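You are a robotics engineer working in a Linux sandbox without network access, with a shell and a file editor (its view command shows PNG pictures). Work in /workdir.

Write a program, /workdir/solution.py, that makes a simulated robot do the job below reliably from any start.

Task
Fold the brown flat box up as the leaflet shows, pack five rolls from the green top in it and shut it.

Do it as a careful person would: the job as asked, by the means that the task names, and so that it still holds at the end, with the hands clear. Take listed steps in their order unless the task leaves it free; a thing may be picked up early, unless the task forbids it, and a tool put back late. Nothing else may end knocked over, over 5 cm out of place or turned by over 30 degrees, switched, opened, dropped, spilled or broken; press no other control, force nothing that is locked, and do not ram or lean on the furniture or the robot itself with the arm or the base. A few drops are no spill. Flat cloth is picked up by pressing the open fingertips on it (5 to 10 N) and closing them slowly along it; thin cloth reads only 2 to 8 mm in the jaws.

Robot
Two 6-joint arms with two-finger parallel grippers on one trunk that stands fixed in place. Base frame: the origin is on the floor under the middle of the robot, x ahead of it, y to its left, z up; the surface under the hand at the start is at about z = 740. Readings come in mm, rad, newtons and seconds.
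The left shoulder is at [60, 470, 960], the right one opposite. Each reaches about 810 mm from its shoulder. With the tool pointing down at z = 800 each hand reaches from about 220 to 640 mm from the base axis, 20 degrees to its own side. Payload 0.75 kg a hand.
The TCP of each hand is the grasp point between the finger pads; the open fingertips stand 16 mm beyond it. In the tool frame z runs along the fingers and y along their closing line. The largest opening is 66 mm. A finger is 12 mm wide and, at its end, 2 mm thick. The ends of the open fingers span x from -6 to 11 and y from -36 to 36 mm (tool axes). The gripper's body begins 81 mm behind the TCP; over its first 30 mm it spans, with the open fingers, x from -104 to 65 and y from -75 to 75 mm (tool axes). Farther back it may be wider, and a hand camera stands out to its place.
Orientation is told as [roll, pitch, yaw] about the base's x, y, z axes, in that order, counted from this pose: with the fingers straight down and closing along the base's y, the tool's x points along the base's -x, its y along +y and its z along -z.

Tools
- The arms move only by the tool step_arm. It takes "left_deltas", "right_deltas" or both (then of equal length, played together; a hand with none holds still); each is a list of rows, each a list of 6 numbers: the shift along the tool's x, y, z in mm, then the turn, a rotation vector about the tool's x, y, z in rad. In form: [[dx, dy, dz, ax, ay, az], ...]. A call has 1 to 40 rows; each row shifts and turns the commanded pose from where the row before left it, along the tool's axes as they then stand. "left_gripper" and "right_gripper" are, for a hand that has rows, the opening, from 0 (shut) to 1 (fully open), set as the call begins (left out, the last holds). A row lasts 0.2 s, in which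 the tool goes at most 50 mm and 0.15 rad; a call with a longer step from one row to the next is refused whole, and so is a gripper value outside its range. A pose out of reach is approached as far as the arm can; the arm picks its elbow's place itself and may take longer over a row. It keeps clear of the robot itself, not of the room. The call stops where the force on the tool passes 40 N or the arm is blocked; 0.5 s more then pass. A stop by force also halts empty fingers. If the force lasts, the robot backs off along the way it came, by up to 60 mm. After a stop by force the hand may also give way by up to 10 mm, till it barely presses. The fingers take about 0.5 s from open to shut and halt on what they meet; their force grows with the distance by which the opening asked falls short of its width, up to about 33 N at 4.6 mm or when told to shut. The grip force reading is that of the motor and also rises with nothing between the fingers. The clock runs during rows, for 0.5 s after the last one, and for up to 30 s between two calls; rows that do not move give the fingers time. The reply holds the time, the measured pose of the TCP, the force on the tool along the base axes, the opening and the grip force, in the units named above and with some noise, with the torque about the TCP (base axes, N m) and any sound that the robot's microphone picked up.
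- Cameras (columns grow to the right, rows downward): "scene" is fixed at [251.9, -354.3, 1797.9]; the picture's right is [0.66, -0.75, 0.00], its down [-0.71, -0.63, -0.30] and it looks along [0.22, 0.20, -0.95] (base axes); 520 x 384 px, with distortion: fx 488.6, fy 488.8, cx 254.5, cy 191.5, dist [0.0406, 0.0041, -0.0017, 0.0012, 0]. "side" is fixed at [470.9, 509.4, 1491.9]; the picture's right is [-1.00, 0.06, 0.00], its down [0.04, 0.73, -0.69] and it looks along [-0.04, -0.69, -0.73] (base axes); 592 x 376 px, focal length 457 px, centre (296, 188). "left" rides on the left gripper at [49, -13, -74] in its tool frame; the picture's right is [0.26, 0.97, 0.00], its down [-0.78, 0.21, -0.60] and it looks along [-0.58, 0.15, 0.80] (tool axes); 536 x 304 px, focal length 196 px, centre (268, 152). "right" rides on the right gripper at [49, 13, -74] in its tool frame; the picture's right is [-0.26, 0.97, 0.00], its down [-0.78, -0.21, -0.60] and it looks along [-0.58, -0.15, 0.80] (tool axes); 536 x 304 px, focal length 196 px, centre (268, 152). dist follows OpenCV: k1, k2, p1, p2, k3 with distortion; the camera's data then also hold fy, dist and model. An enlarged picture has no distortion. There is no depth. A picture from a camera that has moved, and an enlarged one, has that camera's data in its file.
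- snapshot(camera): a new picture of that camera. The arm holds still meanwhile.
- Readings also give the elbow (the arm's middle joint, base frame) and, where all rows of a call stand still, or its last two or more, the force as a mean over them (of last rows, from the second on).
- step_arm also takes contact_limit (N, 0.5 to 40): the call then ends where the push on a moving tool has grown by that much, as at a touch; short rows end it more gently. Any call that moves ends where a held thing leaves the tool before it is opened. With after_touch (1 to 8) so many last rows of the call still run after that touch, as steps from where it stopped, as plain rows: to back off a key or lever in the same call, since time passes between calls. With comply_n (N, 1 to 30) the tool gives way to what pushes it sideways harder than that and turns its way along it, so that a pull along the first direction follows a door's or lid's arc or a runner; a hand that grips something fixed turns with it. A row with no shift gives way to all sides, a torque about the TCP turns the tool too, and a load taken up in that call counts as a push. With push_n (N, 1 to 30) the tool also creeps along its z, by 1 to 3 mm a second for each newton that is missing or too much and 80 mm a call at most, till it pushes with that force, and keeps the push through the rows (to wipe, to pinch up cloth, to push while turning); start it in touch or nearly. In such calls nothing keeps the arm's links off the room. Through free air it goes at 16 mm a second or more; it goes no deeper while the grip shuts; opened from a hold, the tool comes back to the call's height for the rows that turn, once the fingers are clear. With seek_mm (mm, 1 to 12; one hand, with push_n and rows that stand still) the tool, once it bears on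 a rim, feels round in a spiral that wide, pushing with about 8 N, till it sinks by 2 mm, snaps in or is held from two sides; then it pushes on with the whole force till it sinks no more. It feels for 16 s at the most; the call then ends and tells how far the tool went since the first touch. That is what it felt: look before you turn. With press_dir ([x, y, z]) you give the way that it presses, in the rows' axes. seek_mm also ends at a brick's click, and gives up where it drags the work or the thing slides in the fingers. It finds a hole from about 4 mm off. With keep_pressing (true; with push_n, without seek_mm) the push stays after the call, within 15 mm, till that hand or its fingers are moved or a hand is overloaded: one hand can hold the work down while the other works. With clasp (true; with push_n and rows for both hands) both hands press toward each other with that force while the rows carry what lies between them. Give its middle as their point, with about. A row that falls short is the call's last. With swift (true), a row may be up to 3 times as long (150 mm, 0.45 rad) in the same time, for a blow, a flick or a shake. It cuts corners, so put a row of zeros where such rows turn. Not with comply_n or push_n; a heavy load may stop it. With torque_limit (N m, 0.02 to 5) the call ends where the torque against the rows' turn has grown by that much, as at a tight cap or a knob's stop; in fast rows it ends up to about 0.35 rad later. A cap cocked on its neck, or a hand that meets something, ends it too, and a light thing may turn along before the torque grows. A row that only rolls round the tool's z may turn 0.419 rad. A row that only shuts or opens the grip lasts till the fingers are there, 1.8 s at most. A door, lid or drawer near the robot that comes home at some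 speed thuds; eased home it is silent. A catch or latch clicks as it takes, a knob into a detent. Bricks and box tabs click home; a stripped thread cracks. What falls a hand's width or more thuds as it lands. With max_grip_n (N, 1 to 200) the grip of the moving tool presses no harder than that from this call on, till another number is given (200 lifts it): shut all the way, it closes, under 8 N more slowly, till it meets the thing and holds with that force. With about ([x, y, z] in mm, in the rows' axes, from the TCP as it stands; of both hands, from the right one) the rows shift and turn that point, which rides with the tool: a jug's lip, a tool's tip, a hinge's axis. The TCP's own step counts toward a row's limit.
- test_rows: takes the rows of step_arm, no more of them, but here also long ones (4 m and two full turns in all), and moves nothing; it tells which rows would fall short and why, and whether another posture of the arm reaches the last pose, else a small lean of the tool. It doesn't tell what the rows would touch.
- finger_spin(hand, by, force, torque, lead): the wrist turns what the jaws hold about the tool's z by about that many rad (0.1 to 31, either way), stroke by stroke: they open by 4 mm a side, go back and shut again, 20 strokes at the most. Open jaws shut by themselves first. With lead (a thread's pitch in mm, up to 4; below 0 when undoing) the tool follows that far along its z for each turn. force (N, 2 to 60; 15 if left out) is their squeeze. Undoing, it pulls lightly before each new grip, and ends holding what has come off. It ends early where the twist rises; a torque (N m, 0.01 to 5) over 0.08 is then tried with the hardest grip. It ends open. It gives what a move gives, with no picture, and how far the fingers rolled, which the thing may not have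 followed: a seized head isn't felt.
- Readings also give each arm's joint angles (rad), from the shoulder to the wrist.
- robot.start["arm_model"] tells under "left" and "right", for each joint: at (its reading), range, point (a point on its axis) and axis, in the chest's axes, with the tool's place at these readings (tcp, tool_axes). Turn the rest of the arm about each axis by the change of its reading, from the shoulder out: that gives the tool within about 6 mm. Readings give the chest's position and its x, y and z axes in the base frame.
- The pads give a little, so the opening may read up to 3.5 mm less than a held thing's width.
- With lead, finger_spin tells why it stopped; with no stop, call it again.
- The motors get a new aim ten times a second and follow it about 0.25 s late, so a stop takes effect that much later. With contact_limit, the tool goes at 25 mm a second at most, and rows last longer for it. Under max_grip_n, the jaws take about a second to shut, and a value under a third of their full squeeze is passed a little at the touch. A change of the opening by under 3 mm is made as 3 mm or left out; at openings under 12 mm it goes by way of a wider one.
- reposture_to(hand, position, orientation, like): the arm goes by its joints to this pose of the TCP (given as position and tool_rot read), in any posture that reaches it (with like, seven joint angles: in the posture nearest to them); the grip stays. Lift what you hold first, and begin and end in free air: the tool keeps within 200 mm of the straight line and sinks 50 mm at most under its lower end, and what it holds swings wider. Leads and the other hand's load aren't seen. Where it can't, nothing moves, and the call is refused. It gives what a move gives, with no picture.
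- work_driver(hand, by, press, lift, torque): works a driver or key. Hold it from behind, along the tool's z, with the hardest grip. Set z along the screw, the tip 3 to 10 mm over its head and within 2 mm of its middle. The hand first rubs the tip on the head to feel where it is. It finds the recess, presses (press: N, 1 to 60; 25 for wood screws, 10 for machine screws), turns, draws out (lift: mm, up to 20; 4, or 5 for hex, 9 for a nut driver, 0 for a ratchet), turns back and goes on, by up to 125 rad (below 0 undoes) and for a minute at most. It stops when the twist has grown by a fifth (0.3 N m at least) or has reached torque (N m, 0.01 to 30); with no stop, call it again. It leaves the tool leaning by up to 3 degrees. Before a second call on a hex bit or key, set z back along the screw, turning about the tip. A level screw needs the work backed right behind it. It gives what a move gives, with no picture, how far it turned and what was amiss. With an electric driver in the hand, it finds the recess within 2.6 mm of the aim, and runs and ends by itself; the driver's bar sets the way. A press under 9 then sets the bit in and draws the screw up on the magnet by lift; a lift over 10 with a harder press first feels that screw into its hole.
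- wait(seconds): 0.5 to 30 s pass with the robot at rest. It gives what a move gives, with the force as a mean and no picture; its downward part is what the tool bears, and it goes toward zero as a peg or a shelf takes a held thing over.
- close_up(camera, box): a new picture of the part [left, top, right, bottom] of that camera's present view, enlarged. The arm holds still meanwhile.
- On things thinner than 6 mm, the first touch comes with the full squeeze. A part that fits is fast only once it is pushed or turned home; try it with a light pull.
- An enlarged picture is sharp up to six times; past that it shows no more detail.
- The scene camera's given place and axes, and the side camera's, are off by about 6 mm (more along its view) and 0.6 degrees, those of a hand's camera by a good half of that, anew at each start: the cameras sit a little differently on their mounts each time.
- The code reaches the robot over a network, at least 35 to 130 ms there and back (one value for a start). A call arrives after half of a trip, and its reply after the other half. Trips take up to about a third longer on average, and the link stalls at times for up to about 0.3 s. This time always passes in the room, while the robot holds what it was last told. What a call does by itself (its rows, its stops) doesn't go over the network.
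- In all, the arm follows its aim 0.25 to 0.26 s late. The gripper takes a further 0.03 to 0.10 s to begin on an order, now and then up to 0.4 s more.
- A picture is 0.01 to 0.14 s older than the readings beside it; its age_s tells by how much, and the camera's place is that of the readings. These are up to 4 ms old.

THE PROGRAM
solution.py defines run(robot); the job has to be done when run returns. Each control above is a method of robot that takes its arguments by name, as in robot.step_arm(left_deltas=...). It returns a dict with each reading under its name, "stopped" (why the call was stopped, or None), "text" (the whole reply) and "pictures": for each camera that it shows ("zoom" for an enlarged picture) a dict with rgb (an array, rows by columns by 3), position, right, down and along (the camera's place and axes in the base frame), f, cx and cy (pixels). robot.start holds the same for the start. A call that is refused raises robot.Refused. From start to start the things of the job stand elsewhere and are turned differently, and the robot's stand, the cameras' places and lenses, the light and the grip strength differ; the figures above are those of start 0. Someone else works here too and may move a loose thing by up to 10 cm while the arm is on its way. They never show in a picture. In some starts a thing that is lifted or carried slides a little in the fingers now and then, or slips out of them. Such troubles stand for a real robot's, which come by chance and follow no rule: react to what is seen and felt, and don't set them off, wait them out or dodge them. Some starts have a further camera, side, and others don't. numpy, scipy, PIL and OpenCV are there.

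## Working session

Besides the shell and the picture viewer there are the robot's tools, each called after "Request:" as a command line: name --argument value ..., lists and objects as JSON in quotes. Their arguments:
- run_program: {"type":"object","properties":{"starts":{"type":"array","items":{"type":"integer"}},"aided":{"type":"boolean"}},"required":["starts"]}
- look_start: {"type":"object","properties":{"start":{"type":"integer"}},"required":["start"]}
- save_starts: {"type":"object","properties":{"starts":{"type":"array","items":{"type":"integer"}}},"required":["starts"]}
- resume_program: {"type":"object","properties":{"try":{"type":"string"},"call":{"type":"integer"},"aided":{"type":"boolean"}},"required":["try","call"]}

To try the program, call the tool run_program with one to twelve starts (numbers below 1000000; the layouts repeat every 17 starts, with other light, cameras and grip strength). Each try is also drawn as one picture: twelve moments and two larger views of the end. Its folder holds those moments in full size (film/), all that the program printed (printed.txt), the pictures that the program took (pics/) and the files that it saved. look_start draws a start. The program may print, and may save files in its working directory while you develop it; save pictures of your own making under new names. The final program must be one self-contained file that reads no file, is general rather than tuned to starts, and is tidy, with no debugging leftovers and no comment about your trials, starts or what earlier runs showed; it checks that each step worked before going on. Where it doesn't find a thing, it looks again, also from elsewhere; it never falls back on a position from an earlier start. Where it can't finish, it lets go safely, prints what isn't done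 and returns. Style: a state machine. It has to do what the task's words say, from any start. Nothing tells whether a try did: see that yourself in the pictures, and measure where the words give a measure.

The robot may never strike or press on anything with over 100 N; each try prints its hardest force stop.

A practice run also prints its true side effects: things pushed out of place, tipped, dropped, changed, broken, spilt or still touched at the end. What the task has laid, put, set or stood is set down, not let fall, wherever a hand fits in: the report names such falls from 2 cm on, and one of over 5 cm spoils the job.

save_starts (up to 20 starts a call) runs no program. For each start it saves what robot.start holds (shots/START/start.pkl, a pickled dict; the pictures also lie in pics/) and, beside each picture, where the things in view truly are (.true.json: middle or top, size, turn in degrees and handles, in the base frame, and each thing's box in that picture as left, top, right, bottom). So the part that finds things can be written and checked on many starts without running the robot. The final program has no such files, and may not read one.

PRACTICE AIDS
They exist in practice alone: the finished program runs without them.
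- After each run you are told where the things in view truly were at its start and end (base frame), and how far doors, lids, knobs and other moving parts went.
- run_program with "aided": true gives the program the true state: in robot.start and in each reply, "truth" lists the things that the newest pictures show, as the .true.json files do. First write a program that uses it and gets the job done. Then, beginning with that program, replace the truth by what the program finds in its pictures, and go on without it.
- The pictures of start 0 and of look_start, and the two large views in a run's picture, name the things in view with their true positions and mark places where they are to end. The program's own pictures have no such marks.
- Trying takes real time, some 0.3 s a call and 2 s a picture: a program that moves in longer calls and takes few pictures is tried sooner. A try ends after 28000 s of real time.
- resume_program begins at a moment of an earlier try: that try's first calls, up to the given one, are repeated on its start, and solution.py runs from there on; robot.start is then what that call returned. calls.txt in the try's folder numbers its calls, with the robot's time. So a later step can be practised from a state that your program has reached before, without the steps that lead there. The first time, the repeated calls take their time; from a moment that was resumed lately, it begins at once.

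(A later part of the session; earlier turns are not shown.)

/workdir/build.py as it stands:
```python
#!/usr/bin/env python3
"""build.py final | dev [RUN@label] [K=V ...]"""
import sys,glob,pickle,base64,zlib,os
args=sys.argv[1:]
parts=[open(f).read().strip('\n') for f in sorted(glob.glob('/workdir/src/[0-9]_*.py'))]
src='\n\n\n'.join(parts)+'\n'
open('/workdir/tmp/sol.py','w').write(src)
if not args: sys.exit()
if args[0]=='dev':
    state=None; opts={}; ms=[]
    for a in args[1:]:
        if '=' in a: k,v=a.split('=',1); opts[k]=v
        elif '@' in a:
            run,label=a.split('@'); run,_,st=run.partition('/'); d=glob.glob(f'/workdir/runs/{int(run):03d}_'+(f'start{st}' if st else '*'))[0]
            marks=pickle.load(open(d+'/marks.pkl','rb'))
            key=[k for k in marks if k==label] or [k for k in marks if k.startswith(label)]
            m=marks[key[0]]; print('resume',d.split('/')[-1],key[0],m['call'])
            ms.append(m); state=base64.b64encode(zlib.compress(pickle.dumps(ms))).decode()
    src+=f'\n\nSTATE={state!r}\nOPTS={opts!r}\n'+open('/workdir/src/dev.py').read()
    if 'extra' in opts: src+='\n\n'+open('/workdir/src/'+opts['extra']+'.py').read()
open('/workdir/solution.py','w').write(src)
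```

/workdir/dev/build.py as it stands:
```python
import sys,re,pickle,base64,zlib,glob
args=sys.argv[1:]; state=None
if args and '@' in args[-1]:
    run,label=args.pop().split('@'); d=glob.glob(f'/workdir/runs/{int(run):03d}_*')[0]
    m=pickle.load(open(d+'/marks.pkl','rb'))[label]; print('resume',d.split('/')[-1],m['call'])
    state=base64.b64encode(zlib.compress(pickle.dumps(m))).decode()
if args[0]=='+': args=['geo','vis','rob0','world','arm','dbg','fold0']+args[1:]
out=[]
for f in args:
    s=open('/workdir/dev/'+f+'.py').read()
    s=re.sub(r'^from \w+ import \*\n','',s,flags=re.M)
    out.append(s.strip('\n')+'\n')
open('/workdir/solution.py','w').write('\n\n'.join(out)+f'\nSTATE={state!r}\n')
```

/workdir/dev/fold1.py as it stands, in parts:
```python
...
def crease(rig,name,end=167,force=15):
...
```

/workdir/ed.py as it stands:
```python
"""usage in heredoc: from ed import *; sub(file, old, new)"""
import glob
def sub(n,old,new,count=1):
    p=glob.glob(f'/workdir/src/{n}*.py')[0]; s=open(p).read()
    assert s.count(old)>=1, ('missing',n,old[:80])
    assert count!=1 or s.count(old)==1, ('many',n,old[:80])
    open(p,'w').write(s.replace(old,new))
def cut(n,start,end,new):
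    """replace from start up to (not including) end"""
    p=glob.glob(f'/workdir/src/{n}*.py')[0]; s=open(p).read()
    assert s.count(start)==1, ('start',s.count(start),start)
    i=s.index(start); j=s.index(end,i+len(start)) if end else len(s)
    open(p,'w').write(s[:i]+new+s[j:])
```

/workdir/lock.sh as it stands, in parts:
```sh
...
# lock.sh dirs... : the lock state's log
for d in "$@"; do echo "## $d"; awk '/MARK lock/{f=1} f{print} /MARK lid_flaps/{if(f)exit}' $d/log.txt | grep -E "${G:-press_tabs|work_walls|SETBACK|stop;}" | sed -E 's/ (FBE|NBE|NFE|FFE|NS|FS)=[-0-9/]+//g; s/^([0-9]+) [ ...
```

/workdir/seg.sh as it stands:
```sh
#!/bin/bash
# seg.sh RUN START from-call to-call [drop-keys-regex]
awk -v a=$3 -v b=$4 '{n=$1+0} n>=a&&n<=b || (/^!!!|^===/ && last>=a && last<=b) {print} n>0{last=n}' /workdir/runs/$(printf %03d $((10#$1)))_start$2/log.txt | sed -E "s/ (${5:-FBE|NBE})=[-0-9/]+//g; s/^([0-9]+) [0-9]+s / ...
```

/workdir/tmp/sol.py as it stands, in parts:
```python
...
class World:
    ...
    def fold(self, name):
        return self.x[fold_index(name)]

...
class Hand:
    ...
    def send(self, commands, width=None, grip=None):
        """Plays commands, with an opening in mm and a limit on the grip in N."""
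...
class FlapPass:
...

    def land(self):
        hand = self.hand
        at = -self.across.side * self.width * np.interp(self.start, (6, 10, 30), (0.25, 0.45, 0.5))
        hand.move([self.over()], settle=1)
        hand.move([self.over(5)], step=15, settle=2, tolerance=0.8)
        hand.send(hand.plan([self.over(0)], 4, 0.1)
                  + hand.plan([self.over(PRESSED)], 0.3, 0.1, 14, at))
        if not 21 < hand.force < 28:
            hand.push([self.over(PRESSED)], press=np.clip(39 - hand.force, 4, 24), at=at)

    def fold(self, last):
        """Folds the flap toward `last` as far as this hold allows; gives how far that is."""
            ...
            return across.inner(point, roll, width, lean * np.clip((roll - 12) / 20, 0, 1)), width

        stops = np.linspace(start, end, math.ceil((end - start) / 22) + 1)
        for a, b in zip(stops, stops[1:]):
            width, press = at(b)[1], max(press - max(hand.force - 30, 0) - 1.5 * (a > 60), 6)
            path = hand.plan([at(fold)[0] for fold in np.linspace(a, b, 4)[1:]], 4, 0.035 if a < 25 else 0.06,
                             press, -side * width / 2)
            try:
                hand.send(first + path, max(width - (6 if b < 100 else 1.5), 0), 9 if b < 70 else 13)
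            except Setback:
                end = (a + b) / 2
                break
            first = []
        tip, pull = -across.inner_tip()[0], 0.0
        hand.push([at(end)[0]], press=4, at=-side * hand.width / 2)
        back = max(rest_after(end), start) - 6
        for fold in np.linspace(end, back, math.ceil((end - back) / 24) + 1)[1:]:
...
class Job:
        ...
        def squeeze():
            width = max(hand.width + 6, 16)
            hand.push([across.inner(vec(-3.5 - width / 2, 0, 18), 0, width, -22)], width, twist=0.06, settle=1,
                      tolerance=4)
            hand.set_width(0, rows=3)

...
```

```bash
cd /workdir; ./seg.sh 103 6 218 405 "xxx" 190 | grep -v "fold \|land " | tail -n 140
```

```text
275 park R20 tip -98,-512,246 miss -1,3,2 w66 g0 F-7,4,-4 | inner=20 box 398 -83 -1 
276 SEE scene locate ok clash 0.07 0.2s box 396 -85 -0.6 err [-2.1 -1.5  0.4] inner=0/20
277 SEE scene recover ok clash 0.04 0.5s box 396 -84 -0.6 err [-1.9 -1.5  0.4] inner=0/20
277 SEE scene recover ok clash 0.04 0.5s box 396 -84 -0.6 err [-1.9 -1.4  0.4] inner=0/20
=== MARK back_ears.277 real 215
278 pin R17 tip -0,-200,111 miss -0,0,1 w66 g0 F-8,-4,2 | FS=75 NBE=-2 NS=77 box 398 -83 -1 
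279 pin L19 tip 0,73,81 miss 0,5,-12 w46 g0 F-6,9,3 | FS=75 inner=20 NFE=-2 NS=77 rim=6 box 398 -83 -1 
280 pin L1 tip 0,69,87 miss 0,1,-5 w46 g0 F11,-11,-5 | FS=75 inner=20 NFE=-2 NS=77 rim=6 box 398 -83 -1 
281 pin L4 tip -0,67,10 miss -0,-1,-3 w46 g0 F-11,11,4 | FS=75 inner=20 NFE=-2 NS=77 rim=6 box 398 -83 -1 
282 pin L1 tip -1,64,10 miss -1,-4,-2 w46 g0 F13,-14,-8 | FS=75 inner=20 NFE=-2 NS=77 rim=6 box 398 -83 -1 
283 pin L6 tip -1,65,5 miss -1,-3,1 w45 g0 F12,-19,24 | FS=75 inner=20 NFE=-2 NS=77 rim=6 box 398 -82 -1 
284 sweep_ear R28 tip -110,-128,78 miss 0,-2,-3 w66 g0 F3,-0,4 | FS=75 inner=20 NBE=-2 NFE=-2 NS=77 rim=6 box 398 -82 -1 
285 SEE right sweep_ear ok clash 0.20 0.1s box 395 -84 -0.7 err [-2.8 -1.9  0.3] rim=25/6 inner=0/20
286 sweep_ear R3 tip -109,-125,26 miss 1,1,0 w66 g0 F1,0,4 | inner=20 NBE=-2 NFE=-2 NS=77 rim=6 box 398 -82 -1 
287 sweep_ear R4 tip -103,-125,14 miss 3,1,0 w20 g0 F-6,-4,5 | inner=20 NBE=-1 NFE=-2 rim=6 box 398 -82 -1 
288 sweep_ear R1 tip -103,-126,13 miss 4,0,-0 w20 g0 F6,3,-6 | inner=20 NBE=-1 NFE=-2 rim=6 box 398 -81 -1 
289 sweep_ear R5 tip -85,-125,17 miss 1,-0,-0 w20 g0 F-8,-4,4 | inner=20 NBE=22 NFE=-2 rim=6 box 398 -81 -1 
290 sweep_ear R6 tip -66,-114,20 miss 1,-1,-1 w20 g0 F-9,-4,4 | inner=20 NBE=51 NFE=-2 rim=6 box 398 -81 -1 
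291 sweep_ear R6 tip -53,-94,21 miss 1,-1,-2 w20 g0 F-8,-5,4 | inner=20 NBE=79 NFE=-2 NS=78 rim=6 box 398 -81 -1 
292 sweep_ear R6 tip -52,-69,21 miss 2,-1,-1 w20 g0 F-7,-5,3 | FS=75 inner=20 NBE=108 NFE=-2 NS=76 rim=6 box 398 -81 -1 
293 sweep_ear R6 tip -63,-47,18 miss 2,-1,-0 w20 g0 F-7,-6,4 | FS=75 inner=20 NBE=136 NFE=-2 NS=74 rim=6 box 398 -81 -1 
294 sweep_ear R6 tip -85,-33,12 miss 2,-0,-1 w20 g0 F8,5,-5 | FS=75 inner=20 NBE=165 NFE=-2 NS=73 rim=6 box 398 -81 -1 
295 sweep_ear R1 tip -88,-31,11 miss 2,-0,-1 w20 g0 F9,6,-8 | FS=75 inner=20 NBE=171 NFE=-2 NS=73 rim=6 box 398 -81 -1 
296 sweep_ear R16 tip -52,-97,98 miss 4,-1,-0 w20 g0 F0,0,-8 | FS=75 inner=20 NBE=89 NFE=-2 NS=73 rim=6 box 398 -81 -1 
297 turn_ears_in R26 tip -69,-126,100 miss 1,-1,0 w66 g0 F8,6,-5 | FS=75 inner=20 NBE=89 NFE=-2 NS=73 rim=6 box 398 -80 -1 
298 SEE right turn_ears_in ok clash 0.05 0.4s box 397 -82 -0.5 err [-1.4 -2.4  0.5] rim=25/6 inner=0/20 NBE=93/89
299 sweep_ear R26 tip 111,-127,78 miss 1,-1,-3 w66 g0 F2,1,5 | FS=75 inner=20 NFE=-2 NS=73 rim=6 box 398 -80 -1 
300 SEE right sweep_ear ok clash 0.05 0.1s box 396 -82 -0.8 err [-1.6 -1.7  0.2] rim=25/6 inner=0/20
301 sweep_ear R3 tip 110,-127,24 miss -0,-1,-1 w66 g0 F3,0,3 | inner=20 NFE=-2 NS=73 rim=6 box 398 -80 -1 
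302 sweep_ear R4 tip 108,-127,13 miss 1,-1,-0 w20 g0 F2,0,4 | inner=20 NFE=-2 NS=73 rim=6 box 398 -80 -1 
303 sweep_ear R1 tip 107,-126,13 miss 0,-0,-1 w20 g0 F5,2,-6 | FS=75 inner=20 NFE=-2 rim=6 box 398 -80 -1 
304 sweep_ear R5 tip 88,-125,17 miss 1,-1,0 w20 g1 F15,6,-6 | FBE=18 inner=20 NFE=-2 rim=6 box 398 -80 -1 
305 sweep_ear R6 tip 70,-115,21 miss 3,-2,0 w20 g0 F13,4,-5 | FBE=46 inner=20 NFE=-2 rim=6 box 398 -80 -1 
306 sweep_ear R6 tip 56,-95,23 miss 1,-2,0 w20 g0 F11,5,-7 | FBE=79 FS=76 inner=20 NFE=-2 rim=6 box 398 -80 -1 
307 sweep_ear R6 tip 54,-69,22 miss 0,-1,-0 w20 g0 F9,4,-6 | FBE=110 FS=74 inner=20 NFE=-2 NS=73 rim=6 box 398 -79 -1 
308 sweep_ear R6 tip 65,-45,18 miss -0,1,0 w20 g0 F-7,-5,5 | FBE=139 FS=72 inner=20 NFE=-2 NS=73 rim=6 box 398 -79 -1 
309 sweep_ear R6 tip 85,-34,13 miss -1,-2,-1 w20 g0 F-11,-5,4 | FBE=165 FS=70 inner=20 NFE=-2 NS=73 rim=6 box 398 -79 -1 
310 sweep_ear R1 tip 89,-32,12 miss -1,-1,-1 w20 g0 F-11,-6,4 | FBE=171 FS=70 inner=20 NFE=-2 NS=73 rim=6 box 398 -79 -1 
311 sweep_ear R16 tip 57,-99,97 miss 1,-3,-1 w20 g0 F0,-0,-6 | FBE=90 FS=70 inner=20 NFE=-2 NS=73 rim=6 box 398 -79 -1 
312 turn_ears_in R26 tip 32,-125,100 miss 2,0,-0 w66 g0 F13,7,-4 | FBE=89 FS=70 inner=20 NFE=-2 NS=73 rim=6 box 398 -79 -1 
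313 SEE right turn_ears_in ok clash 0.02 0.4s box 397 -80 -0.8 err [-1.5 -1.   0.2] rim=24/6 inner=-0/20 FBE=90/89
=== MARK front_ears.313 real 254
314 unpin L6 tip -3,62,102 miss -2,-2,4 w46 g0 F-1,2,-6 | FBE=89 inner=20 NBE=89 NFE=-2 rim=6 box 397 -77 -1 
315 pin L32 tip -5,202,106 miss -5,2,-4 w46 g0 F11,-10,-5 | FBE=89 inner=20 NBE=89 NFE=-2 rim=6 box 397 -77 -1 
316 pin R26 tip 0,-69,93 miss 0,-1,1 w46 g0 F-1,-2,4 | FBE=89 FS=70 inner=20 NBE=89 NS=73 rim=6 box 397 -77 -1 
317 pin R4 tip 1,-68,13 miss 1,-0,1 w46 g0 F-7,-5,5 | FBE=89 FS=70 inner=20 NBE=89 NS=73 rim=6 box 397 -77 -1 
318 pin R1 tip 2,-68,12 miss 2,-0,-0 w46 g0 F-6,-5,6 | FBE=89 FS=70 inner=20 NBE=89 NS=73 rim=6 box 397 -77 -1 
319 pin R6 tip 2,-67,5 miss 2,1,2 w46 g0 F-1,5,33 | FBE=89 FS=70 inner=20 NBE=89 NS=73 rim=6 box 397 -77 -1 
320 sweep_ear L32 tip -109,125,83 miss 1,-1,3 w66 g0 F3,-2,5 | FBE=89 FS=70 inner=20 NBE=89 NFE=-2 NS=73 rim=6 box 397 -78 -1 
321 SEE left sweep_ear ok clash 0.14 0.1s box 397 -79 -1.0 err [-0.2 -1.4  0. ] rim=24/6 inner=0/20 NBE=93/89
322 sweep_ear L3 tip -109,127,27 miss 1,1,2 w66 g0 F2,-3,5 | FBE=89 FS=70 inner=20 NBE=89 NFE=-2 rim=6 box 397 -78 -1 
323 sweep_ear L1 tip -109,125,24 miss 1,-1,-1 w66 g0 F-6,10,6 | FBE=89 inner=20 NBE=89 NFE=-2 NS=73 rim=6 box 397 -78 -1 
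324 sweep_ear L4 tip -106,124,14 miss 1,-2,1 w20 g0 F-7,8,5 | FBE=89 inner=20 NBE=89 NFE=2 NS=73 rim=6 box 397 -78 -1 
325 sweep_ear L1 tip -106,125,13 miss 1,-1,-1 w20 g0 F7,-10,-6 | FBE=89 inner=20 NBE=89 NFE=1 NS=73 rim=6 box 397 -78 -1 
326 sweep_ear L5 tip -88,123,16 miss -2,-1,-1 w20 g0 F-10,10,4 | FBE=89 inner=20 NBE=89 NFE=20 NS=76 rim=6 box 397 -78 -1 
327 sweep_ear L6 tip -70,113,20 miss -3,-0,-1 w20 g1 F-10,11,3 | FBE=89 inner=20 NBE=89 NFE=49 NS=77 rim=6 box 397 -78 -1 
328 sweep_ear L6 tip -57,92,23 miss -2,-1,0 w20 g0 F-10,12,3 | FBE=89 inner=20 NBE=89 NFE=82 NS=76 rim=6 box 397 -78 -1 
329 sweep_ear L6 tip -54,69,22 miss -1,0,-0 w20 g0 F-11,14,4 | FBE=89 inner=20 NBE=89 NFE=110 NS=76 rim=6 box 397 -78 -1 
330 sweep_ear L6 tip -63,47,18 miss 1,0,-1 w20 g0 F-11,15,3 | FBE=89 inner=20 NBE=89 NFE=136 NS=74 rim=6 box 397 -78 -1 
331 sweep_ear L6 tip -84,32,11 miss 2,-0,-2 w20 g0 F10,-11,-2 | FBE=89 FS=70 NBE=89 NFE=162 NS=72 rim=6 box 397 -78 -1 
332 sweep_ear L1 tip -86,33,11 miss 4,2,-1 w20 g0 F13,-16,-7 | FBE=89 FS=70 NBE=89 NFE=165 NS=71 rim=6 box 397 -78 -1 
333 sweep_ear L16 tip -54,96,97 miss 2,0,-1 w20 g0 F-1,2,-9 | FBE=89 FS=70 inner=20 NBE=89 NFE=87 rim=6 box 397 -78 -1 
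334 turn_ears_in L26 tip -69,125,101 miss 1,0,1 w66 g0 F8,-13,-4 | FBE=89 FS=70 inner=20 NBE=89 NFE=87 rim=6 box 397 -78 -1 
335 SEE left turn_ears_in ok clash 0.02 0.4s box 396 -81 -0.9 err [-0.7 -2.5  0.1] rim=24/6 inner=0/20 NFE=87/87 NBE=93/89
336 sweep_ear L27 tip 108,124,78 miss -2,-2,-2 w66 g0 F5,-5,5 | FBE=89 FS=70 inner=20 NBE=89 NS=71 rim=6 box 397 -79 -1 
337 SEE left sweep_ear ok clash 0.13 0.1s box 397 -79 -0.7 err [0.1 0.3 0.3] rim=24/6 inner=1/20 NBE=93/89
338 sweep_ear L3 tip 109,124,25 miss -1,-2,-0 w66 g0 F4,-4,4 | FBE=89 FS=70 inner=20 NBE=89 rim=6 box 397 -79 -1 
339 sweep_ear L1 tip 108,126,21 miss -2,-0,-4 w66 g0 F-6,4,3 | FBE=89 FS=70 inner=20 NBE=89 rim=6 box 397 -79 -1 
340 sweep_ear L4 tip 107,127,11 miss 1,1,-2 w20 g0 F6,-3,4 | FBE=89 FS=70 inner=20 NBE=89 rim=6 box 397 -79 -1 
341 sweep_ear L1 tip 106,127,11 miss -0,1,-2 w20 g0 F14,-9,-6 | FBE=89 FFE=1 FS=70 inner=20 NBE=89 rim=6 box 397 -79 -1 
342 sweep_ear L5 tip 89,126,18 miss 3,2,1 w20 g0 F22,-14,-8 | FBE=89 FFE=17 FS=75 inner=20 NBE=89 rim=6 box 397 -79 -1 
343 sweep_ear L6 tip 71,116,20 miss 5,3,-0 w20 g0 F18,-13,-6 | FBE=89 FFE=42 FS=76 inner=20 NBE=89 rim=6 box 397 -79 -1 
344 sweep_ear L6 tip 57,97,22 miss 3,4,-1 w20 g1 F14,-11,-6 | FBE=89 FFE=73 FS=76 inner=20 NBE=89 rim=6 box 397 -79 -1 
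345 sweep_ear L6 tip 57,73,22 miss 4,4,-0 w20 g0 F-11,12,5 | FBE=89 FFE=104 FS=74 inner=20 NBE=89 rim=6 box 397 -79 -1 
346 sweep_ear L6 tip 67,47,17 miss 2,1,-1 w20 g0 F-13,14,5 | FBE=89 FFE=138 FS=72 inner=20 NBE=89 rim=6 box 397 -79 -1 
347 sweep_ear L6 tip 84,32,11 miss -2,-1,-2 w20 g0 F-17,18,5 | FBE=89 FFE=166 FS=72 NBE=89 NS=71 rim=6 box 397 -79 -1 
348 sweep_ear L1 tip 88,29,13 miss -2,-3,1 w20 g0 F-12,11,4 | FBE=89 FFE=171 FS=70 NBE=89 NS=71 rim=6 box 397 -79 -1 
349 sweep_ear L16 tip 54,97,99 miss -2,1,1 w20 g0 F-2,2,-7 | FBE=89 FFE=90 FS=70 inner=20 NBE=89 rim=6 box 397 -79 -1 
350 turn_ears_in L27 tip 30,126,99 miss 0,1,-1 w66 g0 F15,-14,-2 | FBE=89 FFE=90 FS=70 inner=20 NBE=89 rim=6 box 397 -79 -1 
351 SEE left turn_ears_in ok clash 0.02 0.4s box 396 -80 -0.7 err [-0.6 -1.4  0.3] rim=23/6 inner=1/20 FFE=87/90 NBE=93/89
=== MARK front_wall.351 real 296
352 look_at_front L14 tip -45,127,123 miss -0,3,-1 w66 g0 F10,-12,-4 | FBE=89 FS=70 inner=20 NBE=89 NFE=87 NS=71 rim=6 box 397 -79 -1 
353 SEE left look_at_front ok clash 0.02 0.9s box 398 -80 -0.7 err [ 1.4 -1.3  0.3] rim=14/6 inner=8/20 NBE=93/89
354 lift_front L9 tip -2,188,51 miss -2,-1,4 w66 g0 F3,-3,5 | FBE=89 FS=70 inner=20 NBE=89 NS=71 rim=6 box 397 -79 -1 
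355 lift_front L6 tip 2,150,22 miss 2,1,-1 w66 g0 F-10,8,6 | FBE=89 FFE=90 inner=20 NBE=89 NFE=87 rim=6 box 397 -79 -1 
356 lift_front L1 tip 2,149,22 miss 2,0,-0 w66 g0 F3,-1,-7 | FBE=89 FFE=90 inner=20 NBE=89 NFE=87 rim=6 box 397 -79 -1 
357 lift_front L33 tip 4,46,84 miss 4,2,-1 w66 g0 F-13,17,3 | FBE=89 FFE=101 front=94 inner=24 NBE=89 NFE=102 rim=9 box 398 -80 -1 
358 lift_front L16 tip 1,161,106 miss 1,-1,3 w66 g0 F11,-10,-5 | FBE=89 FS=70 front=45 inner=22 NBE=89 NS=71 rim=7 box 398 -80 -1 
359 look_at_front L8 tip -46,125,121 miss -1,2,-3 w66 g0 F-12,15,-1 | FBE=89 FS=70 front=45 inner=22 NBE=89 NFE=87 rim=7 box 398 -80 -1 
360 SEE left look_at_front ok clash 0.03 0.9s box 397 -81 -1.1 err [-0.6 -0.8 -0.1] front=42/45 rim=23/7 inner=9/22 NBE=93/89
=== MARK lip_over.360 real 309
361 roll_lip_over L16 tip -33,225,45 miss 2,-1,2 w4 g0 F-3,0,4 | FBE=89 FS=70 front=45 inner=22 NBE=89 NS=71 rim=7 box 398 -80 -1 
362 unpin R6 tip -1,-64,100 miss -0,3,1 w46 g0 F-0,-1,-7 | FBE=89 FS=70 front=44 inner=22 NBE=89 NFE=87 NS=71 rim=7 box 397 -79 -1 
363 hold_side R6 tip -114,-25,75 miss 1,-0,-0 w49 g0 F8,8,-6 | FFE=90 front=44 inner=22 NBE=89 NFE=87 NS=71 rim=7 box 397 -79 -1 
364 hold_side R3 tip -117,-26,29 miss -2,-1,-1 w49 g0 F1,1,4 | FFE=90 front=44 inner=22 NBE=89 NFE=87 NS=71 rim=7 box 397 -79 -1 
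365 hold_side R1 tip -115,-25,29 miss 0,-0,-1 w49 g0 F-5,-7,4 | FFE=90 front=44 inner=22 NBE=89 NFE=87 NS=71 rim=7 box 397 -79 -1 
366 hold_side R3 tip -102,-25,32 miss 2,-0,2 w2 g32 F-7,-6,4 | FBE=89 front=44 inner=22 NBE=89 NFE=88 NS=92 rim=7 box 403 -81 -2 
367 hold_side R3 tip -102,-26,30 miss 2,-1,1 w2 g33 F-2,-0,12 | FBE=89 front=44 inner=22 NBE=89 NFE=88 NS=92 rim=7 box 404 -81 -2 
368 roll_lip_over L2 tip -32,207,20 miss 3,-0,0 w4 g0 F-7,6,7 | FFE=90 front=44 inner=22 NBE=89 NFE=88 NS=92 rim=7 box 404 -81 -2 
369 roll_lip_over L1 tip -34,207,18 miss 1,-0,-2 w4 g0 F3,-1,4 | FFE=90 front=44 inner=22 NBE=89 NFE=88 NS=92 rim=7 box 404 -81 -2 
370 roll_lip_over L13 tip -32,148,54 miss 3,-1,2 w4 g0 F-1,3,-6 | FFE=90 front=44 inner=22 NBE=89 NFE=88 NS=92 rim=7 box 404 -81 -2 
371 fold_to L22 tip -33,78,80 miss 2,0,-2 w4 g0 F-9,12,3 | FFE=90 front=87 inner=23 NBE=89 NFE=90 NS=92 rim=8 box 404 -81 -2 
372 fold_to L1 tip -36,78,81 miss -1,1,-0 w4 g0 F11,-9,-6 | FFE=90 front=86 inner=23 NBE=89 NFE=90 NS=92 rim=8 box 404 -81 -2 
373 fold_to L8 tip -33,76,62 miss 2,-1,4 w50 g0 F-9,14,7 | FFE=101 FS=71 front=90 inner=46 NBE=89 NFE=90 NS=92 rim=18 box 404 -81 -2 
374 fold_to L1 tip -33,76,62 miss 2,-1,3 w50 g2 F1,1,9 | FFE=101 FS=71 front=90 inner=47 NBE=89 NFE=90 NS=92 rim=18 box 404 -81 -2 
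375 fold_to L3 tip -30,72,58 miss 5,-1,10 w49 g0 F-12,20,16 | FFE=104 FS=73 front=91 inner=50 NBE=89 NFE=90 NS=92 rim=23 box 406 -83 -2 
376 fold_to L1 tip -30,71,57 miss 5,-2,9 w49 g0 F1,7,20 | FFE=106 FS=74 front=91 inner=51 NBE=89 NFE=90 NS=92 rim=25 box 406 -83 -2 
377 let_side_go R1 tip -100,-27,30 miss 6,-2,0 w2 g33 F10,7,-6 | FFE=107 FS=74 front=91 inner=52 NBE=89 NFE=112 NS=91 rim=25 box 406 -83 -2 
378 let_side_go R1 tip -104,-25,30 miss 1,0,-0 w30 g0 F6,7,-7 | FFE=108 FS=75 front=91 inner=54 NBE=89 NFE=112 NS=91 rim=25 box 406 -83 -2 
379 let_side_go R2 tip -106,-24,80 miss 1,1,0 w30 g0 F4,4,-7 | FFE=108 FS=75 front=91 inner=56 NBE=89 NFE=112 NS=91 rim=25 box 406 -84 -2 
380 hold_side R10 tip 115,-28,71 miss -1,-3,-4 w48 g0 F-12,-8,2 | FBE=89 FFE=109 FS=76 front=91 inner=59 NFE=108 NS=91 rim=25 box 406 -83 -2 
381 hold_side R3 tip 116,-27,27 miss 1,-2,-3 w48 g0 F2,1,4 | FBE=89 FFE=109 FS=77 front=91 inner=60 NFE=106 NS=91 rim=25 box 406 -83 -2 
382 hold_side R1 tip 115,-26,26 miss -0,-1,-4 w48 g0 F5,2,-6 | FBE=89 FFE=109 FS=77 front=91 inner=61 NFE=105 NS=91 rim=25 box 406 -83 -2 
383 hold_side R3 tip 108,-28,30 miss 4,-3,-0 w2 g32 F15,7,0 | FBE=89 FFE=93 FS=92 front=91 inner=76 NFE=92 NS=83 rim=28 box 403 -84 -3 
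384 let_side_go R1 tip 107,-28,29 miss 1,-3,-1 w2 g33 F-13,-6,2 | FBE=89 FFE=91 FS=92 front=90 inner=78 NFE=92 NS=83 rim=28 box 401 -84 -3 
385 let_side_go R1 tip 107,-28,29 miss 2,-3,-1 w30 g0 F-8,-6,2 | FBE=89 FFE=92 FS=82 front=90 inner=79 NFE=92 NS=82 rim=28 box 401 -84 -3 
386 let_side_go R3 tip 107,-26,83 miss 1,-1,3 w30 g0 F0,0,-6 | FBE=89 FFE=92 FS=81 front=90 inner=80 NFE=92 NS=82 rim=28 box 401 -84 -3 
387 SEE right roll_lip_over FAIL clash 0.93 0.1s box 397 -81 -1.1 err [-3.6  3.2  1.9] rim=62/28 inner=20/80 FS=89/81 NS=89/82
387 SEE right roll_lip_over FAIL clash 0.93 0.1s box 397 -81 -1.1 err [-3.6  3.2  1.9] rim=62/28 inner=20/80 FS=89/81 NS=89/82
!!! SETBACK lip_over the box does not look as expected observe <- roll_lip_over:1518 <- lip_over:1782
388 let_go L2 tip -37,71,43 miss -7,-0,-14 w62 g1 F1,-1,2 | FBE=89 FFE=94 FS=80 front=91 inner=75 NFE=93 NS=81 rim=24 box 401 -86 -3 
389 let_go L6 tip -50,107,110 miss -0,2,2 w62 g0 F8,-12,-4 | FBE=89 FFE=89 FS=76 front=51 inner=44 NFE=87 NS=78 rim=14 box 398 -103 -1 
390 let_go R2 tip 109,-25,86 miss 1,0,3 w42 g0 F7,4,-5 | FBE=89 FFE=89 FS=76 front=51 inner=44 NFE=87 NS=78 rim=14 box 398 -103 -1 
391 let_go R6 tip 108,-61,154 miss 0,-3,1 w42 g0 F10,5,-4 | FBE=89 FFE=89 FS=76 front=51 inner=44 NFE=87 NS=78 rim=14 box 398 -103 -1 
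392 park L16 tip -112,510,247 miss -2,1,3 w66 g0 F11,-3,2 | FBE=89 FFE=89 FS=76 front=51 inner=44 NBE=89 rim=14 box 398 -103 -1 
393 park R21 tip -88,-522,247 miss 2,-1,3 w66 g0 F-7,4,-4 |  box 398 -103 -1 
394 SEE scene locate FAIL clash 0.73 0.2s box 400 -104 -1.1 err [ 2.  -1.  -0.1] 
395 SEE scene recover ok clash 0.02 1.6s box 396 -104 -0.4 err [-2.1 -0.9  0.6] 
=== MARK front_wall.395 real 338
396 pin L18 tip 1,200,110 miss 1,-0,0 w66 g0 F-12,10,1 | FBE=89 FFE=89 FS=76 front=51 inner=44 NBE=89 NFE=87 NS=78 rim=14 box 398 -103 -1 
397 pin R18 tip -3,-70,91 miss -3,-2,-1 w46 g0 F-4,-4,3 | FBE=89 FS=76 front=51 inner=44 NBE=89 NS=78 rim=14 box 398 -103 -1 
398 pin R1 tip 2,-67,93 miss 2,1,1 w46 g0 F-8,-5,2 | FBE=89 FS=76 front=51 inner=44 NBE=89 NS=78 rim=14 box 398 -103 -1 
399 pin R4 tip 0,-66,13 miss 0,2,0 w46 g0 F-6,-4,6 | FBE=89 FS=76 front=51 inner=44 NBE=89 NS=78 rim=14 box 398 -103 -1 
400 pin R1 tip 3,-68,12 miss 3,-0,-1 w46 g0 F7,4,-5 | FBE=89 FS=76 front=51 inner=44 NBE=89 NS=78 rim=14 box 398 -103 -1 
401 pin R6 tip 3,-68,5 miss 3,0,2 w46 g0 F-2,5,32 | FBE=89 FS=76 front=51 inner=44 NBE=89 NS=78 rim=14 box 398 -103 -1 
402 look_at_front L19 tip -45,125,121 miss 0,1,-4 w66 g0 F-11,17,-1 | FBE=89 FS=76 front=51 inner=44 NBE=89 NFE=87 rim=14 box 398 -103 -1 
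403 SEE left look_at_front ok clash 0.01 0.8s box 398 -106 -0.4 err [-0.2 -2.7  0.6] front=43/51 rim=47/14 inner=20/44 NFE=92/87 NBE=93/89
=== MARK lip_over.403 real 346
404 roll_lip_over L16 tip -34,222,47 miss 1,-3,4 w5 g0 F0,-1,4 | FBE=89 FS=76 front=51 inner=44 NBE=89 NS=78 rim=14 box 398 -103 -1 
405 unpin R6 tip 1,-66,95 miss 3,0,-3 w46 g0 F-1,1,-8 | FBE=89 FS=76 front=50 inner=44 NBE=89 NFE=87 NS=78 rim=14 box 398 -105 -1 
```

```bash
cd /workdir; ls -d runs/*_start6; for d in runs/103_start* runs/098_start*; do echo "$d: $(grep -E 'SEE right roll_lip_over' $d/log.txt | head -1 | cut -c1-150)"; grep -E "let_side_go R[0-9]" $d/log.txt | head -6 | tail -1 | sed -E 's/.*\|//' ; done; grep -n "RIM\b.*=\|^WALL\|^RIM" src/1_geometry.py | head
```

```text
runs/098_start6
runs/103_start6
runs/103_start1: 500 SEE right roll_lip_over:1518 ok clash 0.01 0.1s box 398 -91 -1.0 err [-4.9 -5.1  0. ] rim=62/72 inner=20/12
runs/103_start11: 472 SEE right roll_lip_over:1518 ok clash 0.01 0.2s box 392 -77 -1.9 err [-3.5 -1.4 -0.9] rim=62/50 inner=20/38 NFE=90/95
runs/103_start13: 433 SEE right roll_lip_over:1518 ok clash 0.01 0.1s box 399 -86 -1.7 err [-5.5 -2.6  0.3] rim=62/72 inner=20/10
runs/103_start15: 414 SEE right roll_lip_over:1518 ok clash 0.01 0.1s box 401 -84 -0.9 err [ 2.8 -0.4  0.1] rim=62/56 inner=20/30 FS=87/90 FFE=90/96 NFE=90/97
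runs/103_start16: 442 SEE right roll_lip_over:1518 ok clash 0.01 0.1s box 395 -82 -0.3 err [2.9 2.1 0.7] FS=88/92 NFE=90/96
runs/103_start2: 403 SEE right roll_lip_over:1518 ok clash 0.01 0.1s box 400 -88 -0.4 err [-6.7 -2.9 -0.4] rim=62/73 inner=20/10 FS=89/92
runs/103_start4: 445 SEE right roll_lip_over:1518 ok clash 0.01 0.1s box 398 -85 -0.7 err [-6.9 -1.1  0.3] rim=62/74 inner=20/9
runs/103_start5: 438 SEE right roll_lip_over:1518 ok clash 0.01 0.2s box 399 -75 -1.0 err [-0.3 -2.7 -0. ] rim=62/78 inner=20/13
runs/103_start6: 387 SEE right roll_lip_over:1518 FAIL clash 0.93 0.1s box 397 -81 -1.1 err [-3.6  3.2  1.9] rim=62/28 inner=20/80 FS=89/81 NS=89/82
runs/103_start7: 432 SEE right roll_lip_over:1518 ok clash 0.01 0.1s box 399 -84 -1.1 err [-5.7 -4.6 -0.1] rim=62/46 inner=20/44 FS=88/92 FFE=90/96 NFE=90/97
runs/098_start0: 437 SEE right roll_lip_over:1506 ok clash 0.01 0.1s box 395 -81 -0.9 err [-6.  -0.9  0.1] rim=62/71 inner=20/12
runs/098_start1: 463 SEE right roll_lip_over:1506 ok clash 0.01 0.2s box 398 -82 -0.3 err [-5.1 -5.2 -0.3] rim=62/72 inner=20/11
runs/098_start10: 432 SEE right roll_lip_over:1506 ok clash 0.01 0.1s box 396 -86 -1.2 err [-5.4 -3.6 -0.2] rim=62/32 inner=20/62 FS=88/92 FFE=90/100 NS=85/80 NFE=90/94
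runs/098_start14: 440 SEE right roll_lip_over:1506 ok clash 0.01 0.2s box 396 -79 -0.6 err [-2.  -6.  -0.6] rim=62/76 inner=20/11 NS=84/88
runs/098_start15: 412 SEE right roll_lip_over:1506 ok clash 0.01 0.1s box 403 -81 -0.5 err [ 3.8 -1.2  0.5] rim=62/72 inner=20/12
runs/098_start2: 426 SEE right roll_lip_over:1506 ok clash 0.01 0.1s box 397 -89 -0.7 err [-5.6 -2.7 -0.7] rim=62/73 inner=20/10
runs/098_start4: 405 SEE right roll_lip_over:1506 ok clash 0.01 0.1s box 398 -81 -0.4 err [-7.6 -1.4 -0.4] rim=62/74 inner=20/10
runs/098_start6: 393 SEE right roll_lip_over:1506 ok clash 0.01 0.3s box 397 -78 -1.2 err [-3.3 -1.3  0.8] rim=62/70 NFE=90/95
runs/098_start8: 455 SEE right roll_lip_over:1506 ok clash 0.01 0.3s box 395 -80 -0.7 err [-0.5 -3.4 -0.7] rim=62/80 inner=20/10
121:WALL, RIM, LID = 52.9, 7.0, 153.8
```

```bash
cd /workdir; ./seg.sh 103 6 218 274 "FBE|NBE|FFE|NFE|FS|NS" 150 | grep "SEE\|fold R"
```

```text
218 SEE right measure_flap ok clash 0.02 0.4s box 397 -250 0.6 err [-0.6 -2.4  0.6]
220 SEE right measure_flap ok clash 0.06 0.4s box 395 -251 0.6 err [-3.3 -2.8  0.6] rim=2/-0
222 SEE right measure_flap ok clash 0.02 0.6s box 394 -252 0.6 err [-4.2 -3.7  0.6] rim=2/-0
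224 SEE right fold_flap ok clash 0.03 0.1s box 395 -251 0.6 err [-3.2 -2.8  0.6]
230 fold R1 tip 4,164,2 miss 4,0,2 w58 g5 F-1,-1,25 | rim=1 box 399 -248 0 
231 fold R12 tip 0,158,10 miss 0,-1,2 w57 g6 F8,12,15 | inner=9 rim=10 box 399 -252 1 
232 fold R9 tip -1,151,17 miss -1,-3,1 w55 g5 F2,10,14 | inner=15 rim=18 box 403 -256 3 
233 fold R6 tip -1,145,22 miss -1,-3,0 w53 g8 F4,9,29 | inner=31 rim=18 box 404 -258 4 
234 fold R1 tip -1,146,23 miss -1,-0,1 w51 g0 F2,-0,0 | inner=10 rim=4 box 404 -258 4 [held thing]
236 fold R1 tip -1,145,23 miss -1,-1,1 w50 g0 F0,2,4 | inner=10 rim=4 box 404 -258 4 
237 fold R4 tip 3,151,19 miss 3,-0,4 w58 g0 F-7,-6,4 | inner=10 rim=4 box 406 -259 4 
238 fold R4 tip 5,154,9 miss 5,-1,3 w58 g0 F-5,-9,8 | inner=10 rim=4 box 406 -259 4 
239 fold R5 tip 0,155,80 miss 0,-0,1 w58 g0 F-0,-0,-7 | inner=10 rim=4 box 405 -259 4 
241 SEE right measure_flap ok clash 0.06 0.4s box 401 -261 4.0 err [-4.1 -1.7 -0. ] rim=12/4 inner=0/10
243 SEE right measure_flap ok clash 0.02 0.5s box 400 -262 4.0 err [-4.6 -2.8 -0. ] rim=15/4 inner=-0/10
245 SEE right fold_flap ok clash 0.04 0.1s box 401 -261 4.0 err [-4.2 -1.9 -0. ] rim=13/4 inner=-0/10
251 fold R1 tip 3,162,3 miss 3,1,2 w60 g5 F-3,-5,26 | inner=10 rim=4 box 406 -257 3 
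252 fold R12 tip -0,156,10 miss -0,-1,2 w58 g8 F10,12,12 | inner=22 rim=11 box 407 -261 5 
253 fold R6 tip -1,148,16 miss -1,-4,1 w54 g6 F8,12,15 | inner=31 rim=17 box 411 -266 7 
254 fold R6 tip -2,142,22 miss -2,-4,1 w52 g0 F-5,-4,3 | inner=20 rim=6 box 413 -269 8 [force]
256 fold R2 tip 1,144,20 miss 1,-1,1 w52 g0 F-3,-1,-0 | inner=20 rim=6 box 414 -268 8 
257 fold R4 tip 3,149,14 miss 3,-1,3 w60 g0 F-9,-7,10 | inner=20 rim=6 box 414 -269 8 
258 fold R4 tip 4,152,5 miss 4,-1,2 w60 g1 F-8,-9,8 | inner=20 rim=6 box 414 -269 8 
259 fold R5 tip 3,153,79 miss 3,0,5 w60 g0 F0,-0,-6 | inner=20 rim=6 box 414 -269 8 
261 SEE right measure_flap ok clash 0.02 0.5s box 410 -272 8.0 err [-3.6 -2.9 -0. ] rim=25/6 inner=-0/20
263 SEE right measure_flap ok clash 0.02 0.5s box 410 -273 8.0 err [-3.6 -3.6  0. ] rim=23/6 inner=-0/20
265 SEE right bring ok clash 0.06 0.2s box 410 -273 7.5 err [-4.1 -4.  -0.5] rim=23/6 inner=-0/20
272 SEE right bring FAIL clash 0.43 0.1s box 395 -85 0.0 err [-3. -2.  1.] rim=23/6 inner=-0/20
272 SEE right bring FAIL clash 0.43 0.1s box 395 -85 0.0 err [-3. -2.  1.] rim=23/6 inner=-0/20
```

```bash
cd /workdir; for d in runs/103_start* runs/098_start*; do echo "## $d $(grep -E 'SEE right roll_lip_over' $d/log.txt | head -1 | grep -oE 'rim=[0-9/]+ inner=[0-9/]+')"; awk '/MARK lip\./{f=1} /MARK back_ears/{f=0} f' $d/log.txt | grep -E " fold:[0-9]+ R" | sed -E 's/ (FBE|NBE|NFE|FFE|NS|FS)=[-0-9/]+//g; s/^([0-9]+) [0-9]+s fold:[0-9]+ /\1 /; s/ box.*//; s/miss //; s/inner=/i/; s/rim=/r/; s/front=/f/' | awk '$2!="R4" || NR<5' | head -4 | tr '\n' ';' | cut -c1-260; echo; done
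```

```text
## runs/103_start1 rim=62/72 inner=20/12
347 R1 tip -0,163,2 -0,-1,2 w61 g7 F3,1,25 | r1;348 R13 tip -1,158,11 -1,1,2 w60 g7 F7,13,14 | i10 r10;349 R9 tip -2,151,18 -2,-1,2 w58 g6 F5,10,15 | i15 r21;350 R6 tip -2,145,23 -2,-2,1 w56 g7 F3,11,25 | i15 r35;

## runs/103_start11 rim=62/50 inner=20/38
320 R1 tip 3,161,1 3,-3,1 w62 g8 F0,1,21 | r1;321 R13 tip -0,155,11 -0,-1,2 w60 g6 F7,11,6 | i10 r11;322 R9 tip -1,149,17 -1,-2,1 w56 g4 F6,12,8 | i14 r22;323 R6 tip -1,142,23 -1,-3,0 w53 g3 F-3,-1,2 | i26 r25;

## runs/103_start13 rim=62/72 inner=20/10
278 R1 tip -0,165,2 -0,1,2 w62 g7 F-4,-5,25 |;279 R12 tip -2,159,10 -2,-1,1 w59 g3 F9,14,13 | i9 r10;280 R9 tip -4,150,17 -4,-4,1 w58 g6 F8,12,14 | i15 r20;281 R6 tip -3,144,23 -3,-4,-0 w56 g7 F3,11,30 | i15 r35;

## runs/103_start15 rim=62/56 inner=20/30
261 R1 tip 1,163,1 1,-1,2 w62 g6 F0,-1,26 | r1;262 R13 tip -1,156,10 -1,-1,1 w60 g8 F7,12,13 | i10 r10;263 R9 tip -1,149,18 -1,-4,1 w58 g8 F7,11,16 | i15 r21;264 R6 tip -2,142,23 -2,-4,0 w56 g7 F4,10,28 | i22 r29;

## runs/103_start16 
274 R1 tip 1,163,1 1,-1,2 w61 g4 F1,-2,20 | r1;275 R12 tip -1,159,11 -1,1,2 w60 g6 F9,14,9 | i10 r11;276 R9 tip -2,151,16 -2,-2,-0 w54 g0 F7,12,8 | r1;277 R6 tip -2,145,21 -2,-2,-1 w52 g0 F4,10,20 | r1;

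## runs/103_start2 rim=62/73 inner=20/10
254 R1 tip -1,164,1 -1,-0,2 w63 g6 F-1,-5,24 |;255 R12 tip -3,158,11 -3,0,1 w61 g5 F9,16,12 | i10 r10;256 R9 tip -3,153,18 -3,-1,1 w58 g7 F7,13,13 | i15 r21;257 R6 tip -3,147,23 -3,-0,-0 w56 g8 F2,10,29 | i14 r35;

## runs/103_start4 rim=62/74 inner=20/9
292 R1 tip 0,162,1 0,-2,2 w60 g9 F3,0,26 | r1;293 R13 tip -2,157,11 -2,0,2 w59 g6 F6,11,14 | i10 r10;294 R9 tip -3,150,18 -3,-2,1 w58 g6 F6,11,17 | i15 r21;295 R6 tip -3,144,23 -3,-2,0 w56 g8 F3,11,28 | i15 r35;

## runs/103_start5 rim=62/78 inner=20/13
287 R1 tip -1,162,2 -1,-1,2 w60 g6 F0,-2,27 | r1;288 R13 tip -2,158,11 -2,1,2 w59 g8 F7,13,13 | i10 r10;289 R9 tip -3,152,18 -3,-0,2 w57 g5 F6,11,13 | i15 r21;290 R6 tip -3,144,20 -3,-3,-2 w48 g0 F-3,3,29 | i-1 r4;

## runs/103_start6 rim=62/28 inner=20/80
230 R1 tip 4,164,2 4,0,2 w58 g5 F-1,-1,25 | r1;231 R12 tip 0,158,10 0,-1,2 w57 g6 F8,12,15 | i9 r10;232 R9 tip -1,151,17 -1,-3,1 w55 g5 F2,10,14 | i15 r18;233 R6 tip -1,145,22 -1,-3,0 w53 g8 F4,9,29 | i31 r18;

## runs/103_start7 rim=62/46 inner=20/44
281 R1 tip 3,163,1 3,-0,1 w59 g8 F-1,-2,25 | r1;282 R12 tip -1,156,10 -1,-2,2 w58 g8 F8,13,12 | i10 r10;283 R9 tip -2,150,17 -2,-4,1 w56 g5 F3,11,14 | i15 r20;284 R6 tip -2,144,22 -2,-4,-0 w54 g9 F3,9,28 | i26 r24;

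## runs/098_start0 rim=62/71 inner=20/12
285 R1 tip 0,161,-0 0,-3,0 w60 g6 F-0,-3,25 | r1;286 R13 tip -2,156,10 -2,-1,1 w59 g6 F9,14,12 | i10 r11;287 R9 tip -3,149,17 -3,-2,0 w58 g6 F5,9,15 | i15 r22;288 R6 tip -3,143,21 -3,-2,-1 w55 g8 F0,10,26 | i15 r35;

## runs/098_start1 rim=62/72 inner=20/11
308 R1 tip 0,164,1 0,0,2 w60 g7 F-1,-1,23 | r1;309 R12 tip -3,159,11 -3,-0,2 w59 g8 F10,13,14 | i10 r10;310 R9 tip -4,152,18 -4,-3,1 w58 g7 F6,11,16 | i15 r20;311 R6 tip -4,145,23 -4,-3,0 w56 g8 F-2,8,30 | i15 r35;

## runs/098_start10 rim=62/32 inner=20/62
280 R1 tip -0,163,2 -0,-1,2 w60 g7 F3,2,22 | r1;281 R13 tip -3,157,11 -3,0,2 w60 g8 F8,13,12 | i10 r10;282 R9 tip -4,151,18 -4,-2,2 w56 g6 F7,9,13 | i14 r21;283 R6 tip -4,145,23 -4,-1,0 w53 g1 F3,9,23 | i28 r21;

## runs/098_start14 rim=62/76 inner=20/11
289 R1 tip 2,163,3 2,-1,3 w63 g5 F-6,-5,22 | r1;290 R13 tip -0,157,11 -0,0,2 w60 g6 F10,13,14 | i10 r10;291 R9 tip -2,149,18 -2,-3,1 w59 g6 F8,11,15 | i15 r21;292 R6 tip -3,142,24 -3,-4,1 w57 g8 F-2,8,29 | i15 r36;

## runs/098_start15 rim=62/72 inner=20/12
260 R1 tip 4,163,2 4,-1,2 w59 g8 F-3,-5,23 | r1;261 R12 tip 0,157,10 0,-1,1 w58 g8 F10,12,14 | i10 r10;262 R9 tip -1,149,17 -1,-4,1 w57 g7 F8,10,17 | i15 r20;263 R6 tip -1,144,23 -1,-3,1 w55 g7 F6,12,28 | i15 r33;

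## runs/098_start2 rim=62/73 inner=20/10
276 R1 tip -0,162,1 -0,-2,2 w61 g5 F-0,-3,25 | r1;277 R13 tip -2,158,10 -2,0,1 w60 g7 F11,13,13 | i10 r10;278 R9 tip -3,150,17 -3,-2,1 w58 g6 F8,13,15 | i15 r21;279 R6 tip -3,145,22 -3,-2,-0 w56 g7 F3,10,27 | i15 r35;

## runs/098_start4 rim=62/74 inner=20/10
257 R1 tip 0,163,2 0,-1,2 w63 g5 F4,2,26 | r1;258 R13 tip -2,157,11 -2,-0,2 w60 g6 F10,13,13 | i10 r11;259 R9 tip -3,151,18 -3,-1,2 w58 g6 F3,10,12 | i14 r22;260 R6 tip -2,145,23 -2,-1,-0 w56 g9 F3,11,26 | i15 r35;

## runs/098_start6 
264 R1 tip 2,163,2 2,-1,2 w60 g8 F-3,-4,27 | r1;265 R12 tip -0,157,11 -0,-0,2 w59 g6 F7,11,14 | i9 r10;266 R9 tip -1,151,17 -1,-2,1 w57 g8 F5,11,16 | i15 r20;267 R6 tip -1,144,23 -1,-2,0 w54 g8 F3,9,31 | i23 r26;

## runs/098_start8 rim=62/80 inner=20/10
303 R1 tip -1,162,1 -1,-2,1 w60 g9 F4,1,26 | r1;304 R13 tip -3,157,10 -3,1,1 w60 g6 F9,13,11 | i10 r10;305 R9 tip -4,150,17 -4,-2,1 w58 g6 F6,12,14 | i15 r21;306 R6 tip -3,144,22 -3,-2,-0 w55 g7 F4,11,26 | i15 r35;
```

```bash
cd /workdir; sed -n 115,200p src/1_geometry.py
```

```text
    return out


# ------------------------------------------------------------------------------------------------------------- box

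CARD, HALF = 2.7, 1.35
WALL, RIM, LID = 52.9, 7.0, 153.8
FLAP_LENGTH = {"near side": 53.2, "far side": 53.2, "near wing": 44.7, "far wing": 44.7, "tuck": 45.1, "rim": 57.5}
ROLL_RADIUS, ROLL_HEIGHT, ROLLS = 27.0, 20.0, 5


def mirrored(half):
    return half + [(-x, y) for x, y in reversed(half)]


def make_panels():
    """For each panel of the flat blank: its parent, a point of its crease, the crease's axis and its outline."""
    panels = {
        "base": (None, (0, 0), (1, 0), mirrored([(106.5, -81.6), (106.5, 81.6)])),
        "front": ("base", (0, 81.6), (1, 0), mirrored([(108.0, 81.6), (108.0, 134.5)])),
        "rim": ("front", (0, 134.5), (1, 0), mirrored([(103.8, 134.5), (103.8, 141.5)])),
        "inner": ("rim", (0, 141.5), (1, 0), mirrored([(103.6, 141.5), (100.9, 192.0)])),
        "back": ("base", (0, -81.6), (-1, 0), mirrored([(106.6, -134.4), (106.6, -81.6)])),
        "lid": ("back", (0, -134.4), (-1, 0), mirrored([(102.6, -288.4), (102.6, -134.4)])),
        "tuck": ("lid", (0, -288.2), (-1, 0), mirrored([(85.8, -333.3), (97.6, -288.2)])),
    }
    wall = [(106.5, -79.0), (159.7, -79.0), (159.7, 79.0), (106.5, 79.0)]
    ear = [(109.7, 78.2), (157.7, 78.2), (157.7, 118.2), (147.7, 137.9), (109.7, 137.9)]
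    wing = [(102.2, -280.9), (146.9, -264.1), (146.9, -190.6), (138.1, -173.0), (129.2, -159.5), (120.2, -149.6),
            (111.3, -143.5), (102.2, -141.3)]
    for s, side in ((1, "far"), (-1, "near")):
        panels[side + " side"] = ("base", (s * 106.5, 0), (0, -s), [(s * x, y) for x, y in wall][::s])
        for e, end in ((1, "front"), (-1, "back")):
            outline = [(s * x, e * y) for x, y in ear][::s * e]
            panels[f"{side} {end} ear"] = (side + " side", (0, e * 78.2), (e, 0), outline)
        panels[side + " wing"] = ("lid", (s * 102.2, 0), (0, -s), [(s * x, y) for x, y in wing][::s])
    return panels


PANELS = make_panels()
HINGES = [name for name in PANELS if name != "base"]
CORNERS = {name: np.array([(x, y, z) for z in (-CARD / 2, CARD / 2) for x, y in panel[3]])
           for name, panel in PANELS.items()}


def panel_frames(folds):
    frames = {"base": shift(0, 0, CARD / 2)}
    for name in HINGES:
        parent, point, axis, _ = PANELS[name]
        frames[name] = frames[parent] @ about(vec(*point, 0), turn(vec(*axis, 0) * math.radians(folds.get(name, 0))))
    return frames


def carried_by(hinges):
    """The panels that move with these hinges."""
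    moving = set(hinges)
    for name in HINGES:
        if PANELS[name][0] in moving:
            moving.add(name)
    return moving


def crease_frame(name, along=0.0):
    """A frame on a crease of the flat blank: x points out over the flap, z up."""
    _, point, axis, _ = PANELS[name]
    a = vec(*axis, 0)
    return frame(np.column_stack([np.cross(EZ, a), -a, EZ]), vec(*point, CARD / 2) + np.abs(a) * along)


# ------------------------------------------------------------------------------------------------------------- arm

UPPER, FORE, HAND, CROOK, SHOULDER_STOP = 305.9, 300.0, 199.7, 0.1974, 1.2217
SHOULDER = {"left": vec(60, 470, 960), "right": vec(60, -470, 960)}
OPEN = 66.0
TIP = vec(2.6, 0, 16.0)


def arm_frames(hand, q):
    """Frames of the six links; the last is the TCP."""
    s = 1.0 if hand == "right" else -1.0
    t1 = frame(turn(EZ * s * q[0]), SHOULDER[hand])
    t2 = t1 @ frame(turn(EY * q[1]))
    t3 = t2 @ shift(UPPER * math.sin(CROOK), 0, UPPER * math.cos(CROOK)) @ frame(turn(EY * q[2]))
    t4 = t3 @ shift(0, 0, FORE) @ frame(turn(EZ * s * q[3]))
    t5 = t4 @ frame(turn(EY * q[4]))
    t6 = t5 @ frame(turn(EZ * s * q[5])) @ shift(0, 0, HAND)
```

```bash
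cd /workdir; cp -r src src_103; python3 - <<'E'
from ed import *
sub(5,"""                hand.send(first + path, max(width - (6 if b < 100 else 1.5), 0), 9 if b < 70 else 13)""",
"""                hand.send(first + path, max(width - (6 if b < 100 else 1.5), 0), self.squeeze(b))""")
sub(5,"""    def land(self):""","""    def squeeze(self, fold):
        \"\"\"The grip in N on the way to a fold. Under a hard one the lip would bend at its second crease.\"\"\"
        if self.name == "rim" and fold > 30:
            return 5
        return 9 if fold < 70 else 13

    def land(self):""")
E
./build.py dev 103/6@lip.2 103/7@lip. 103/11@lip. 103/15@lip. 098/10@lip. truth=0 setbacks=2 stop=back_ears
```

```text
resume 103_start6 lip.218 218
resume 103_start7 lip.269 269
resume 103_start11 lip.306 306
resume 103_start15 lip.239 239
resume 098_start10 lip.266 266
```

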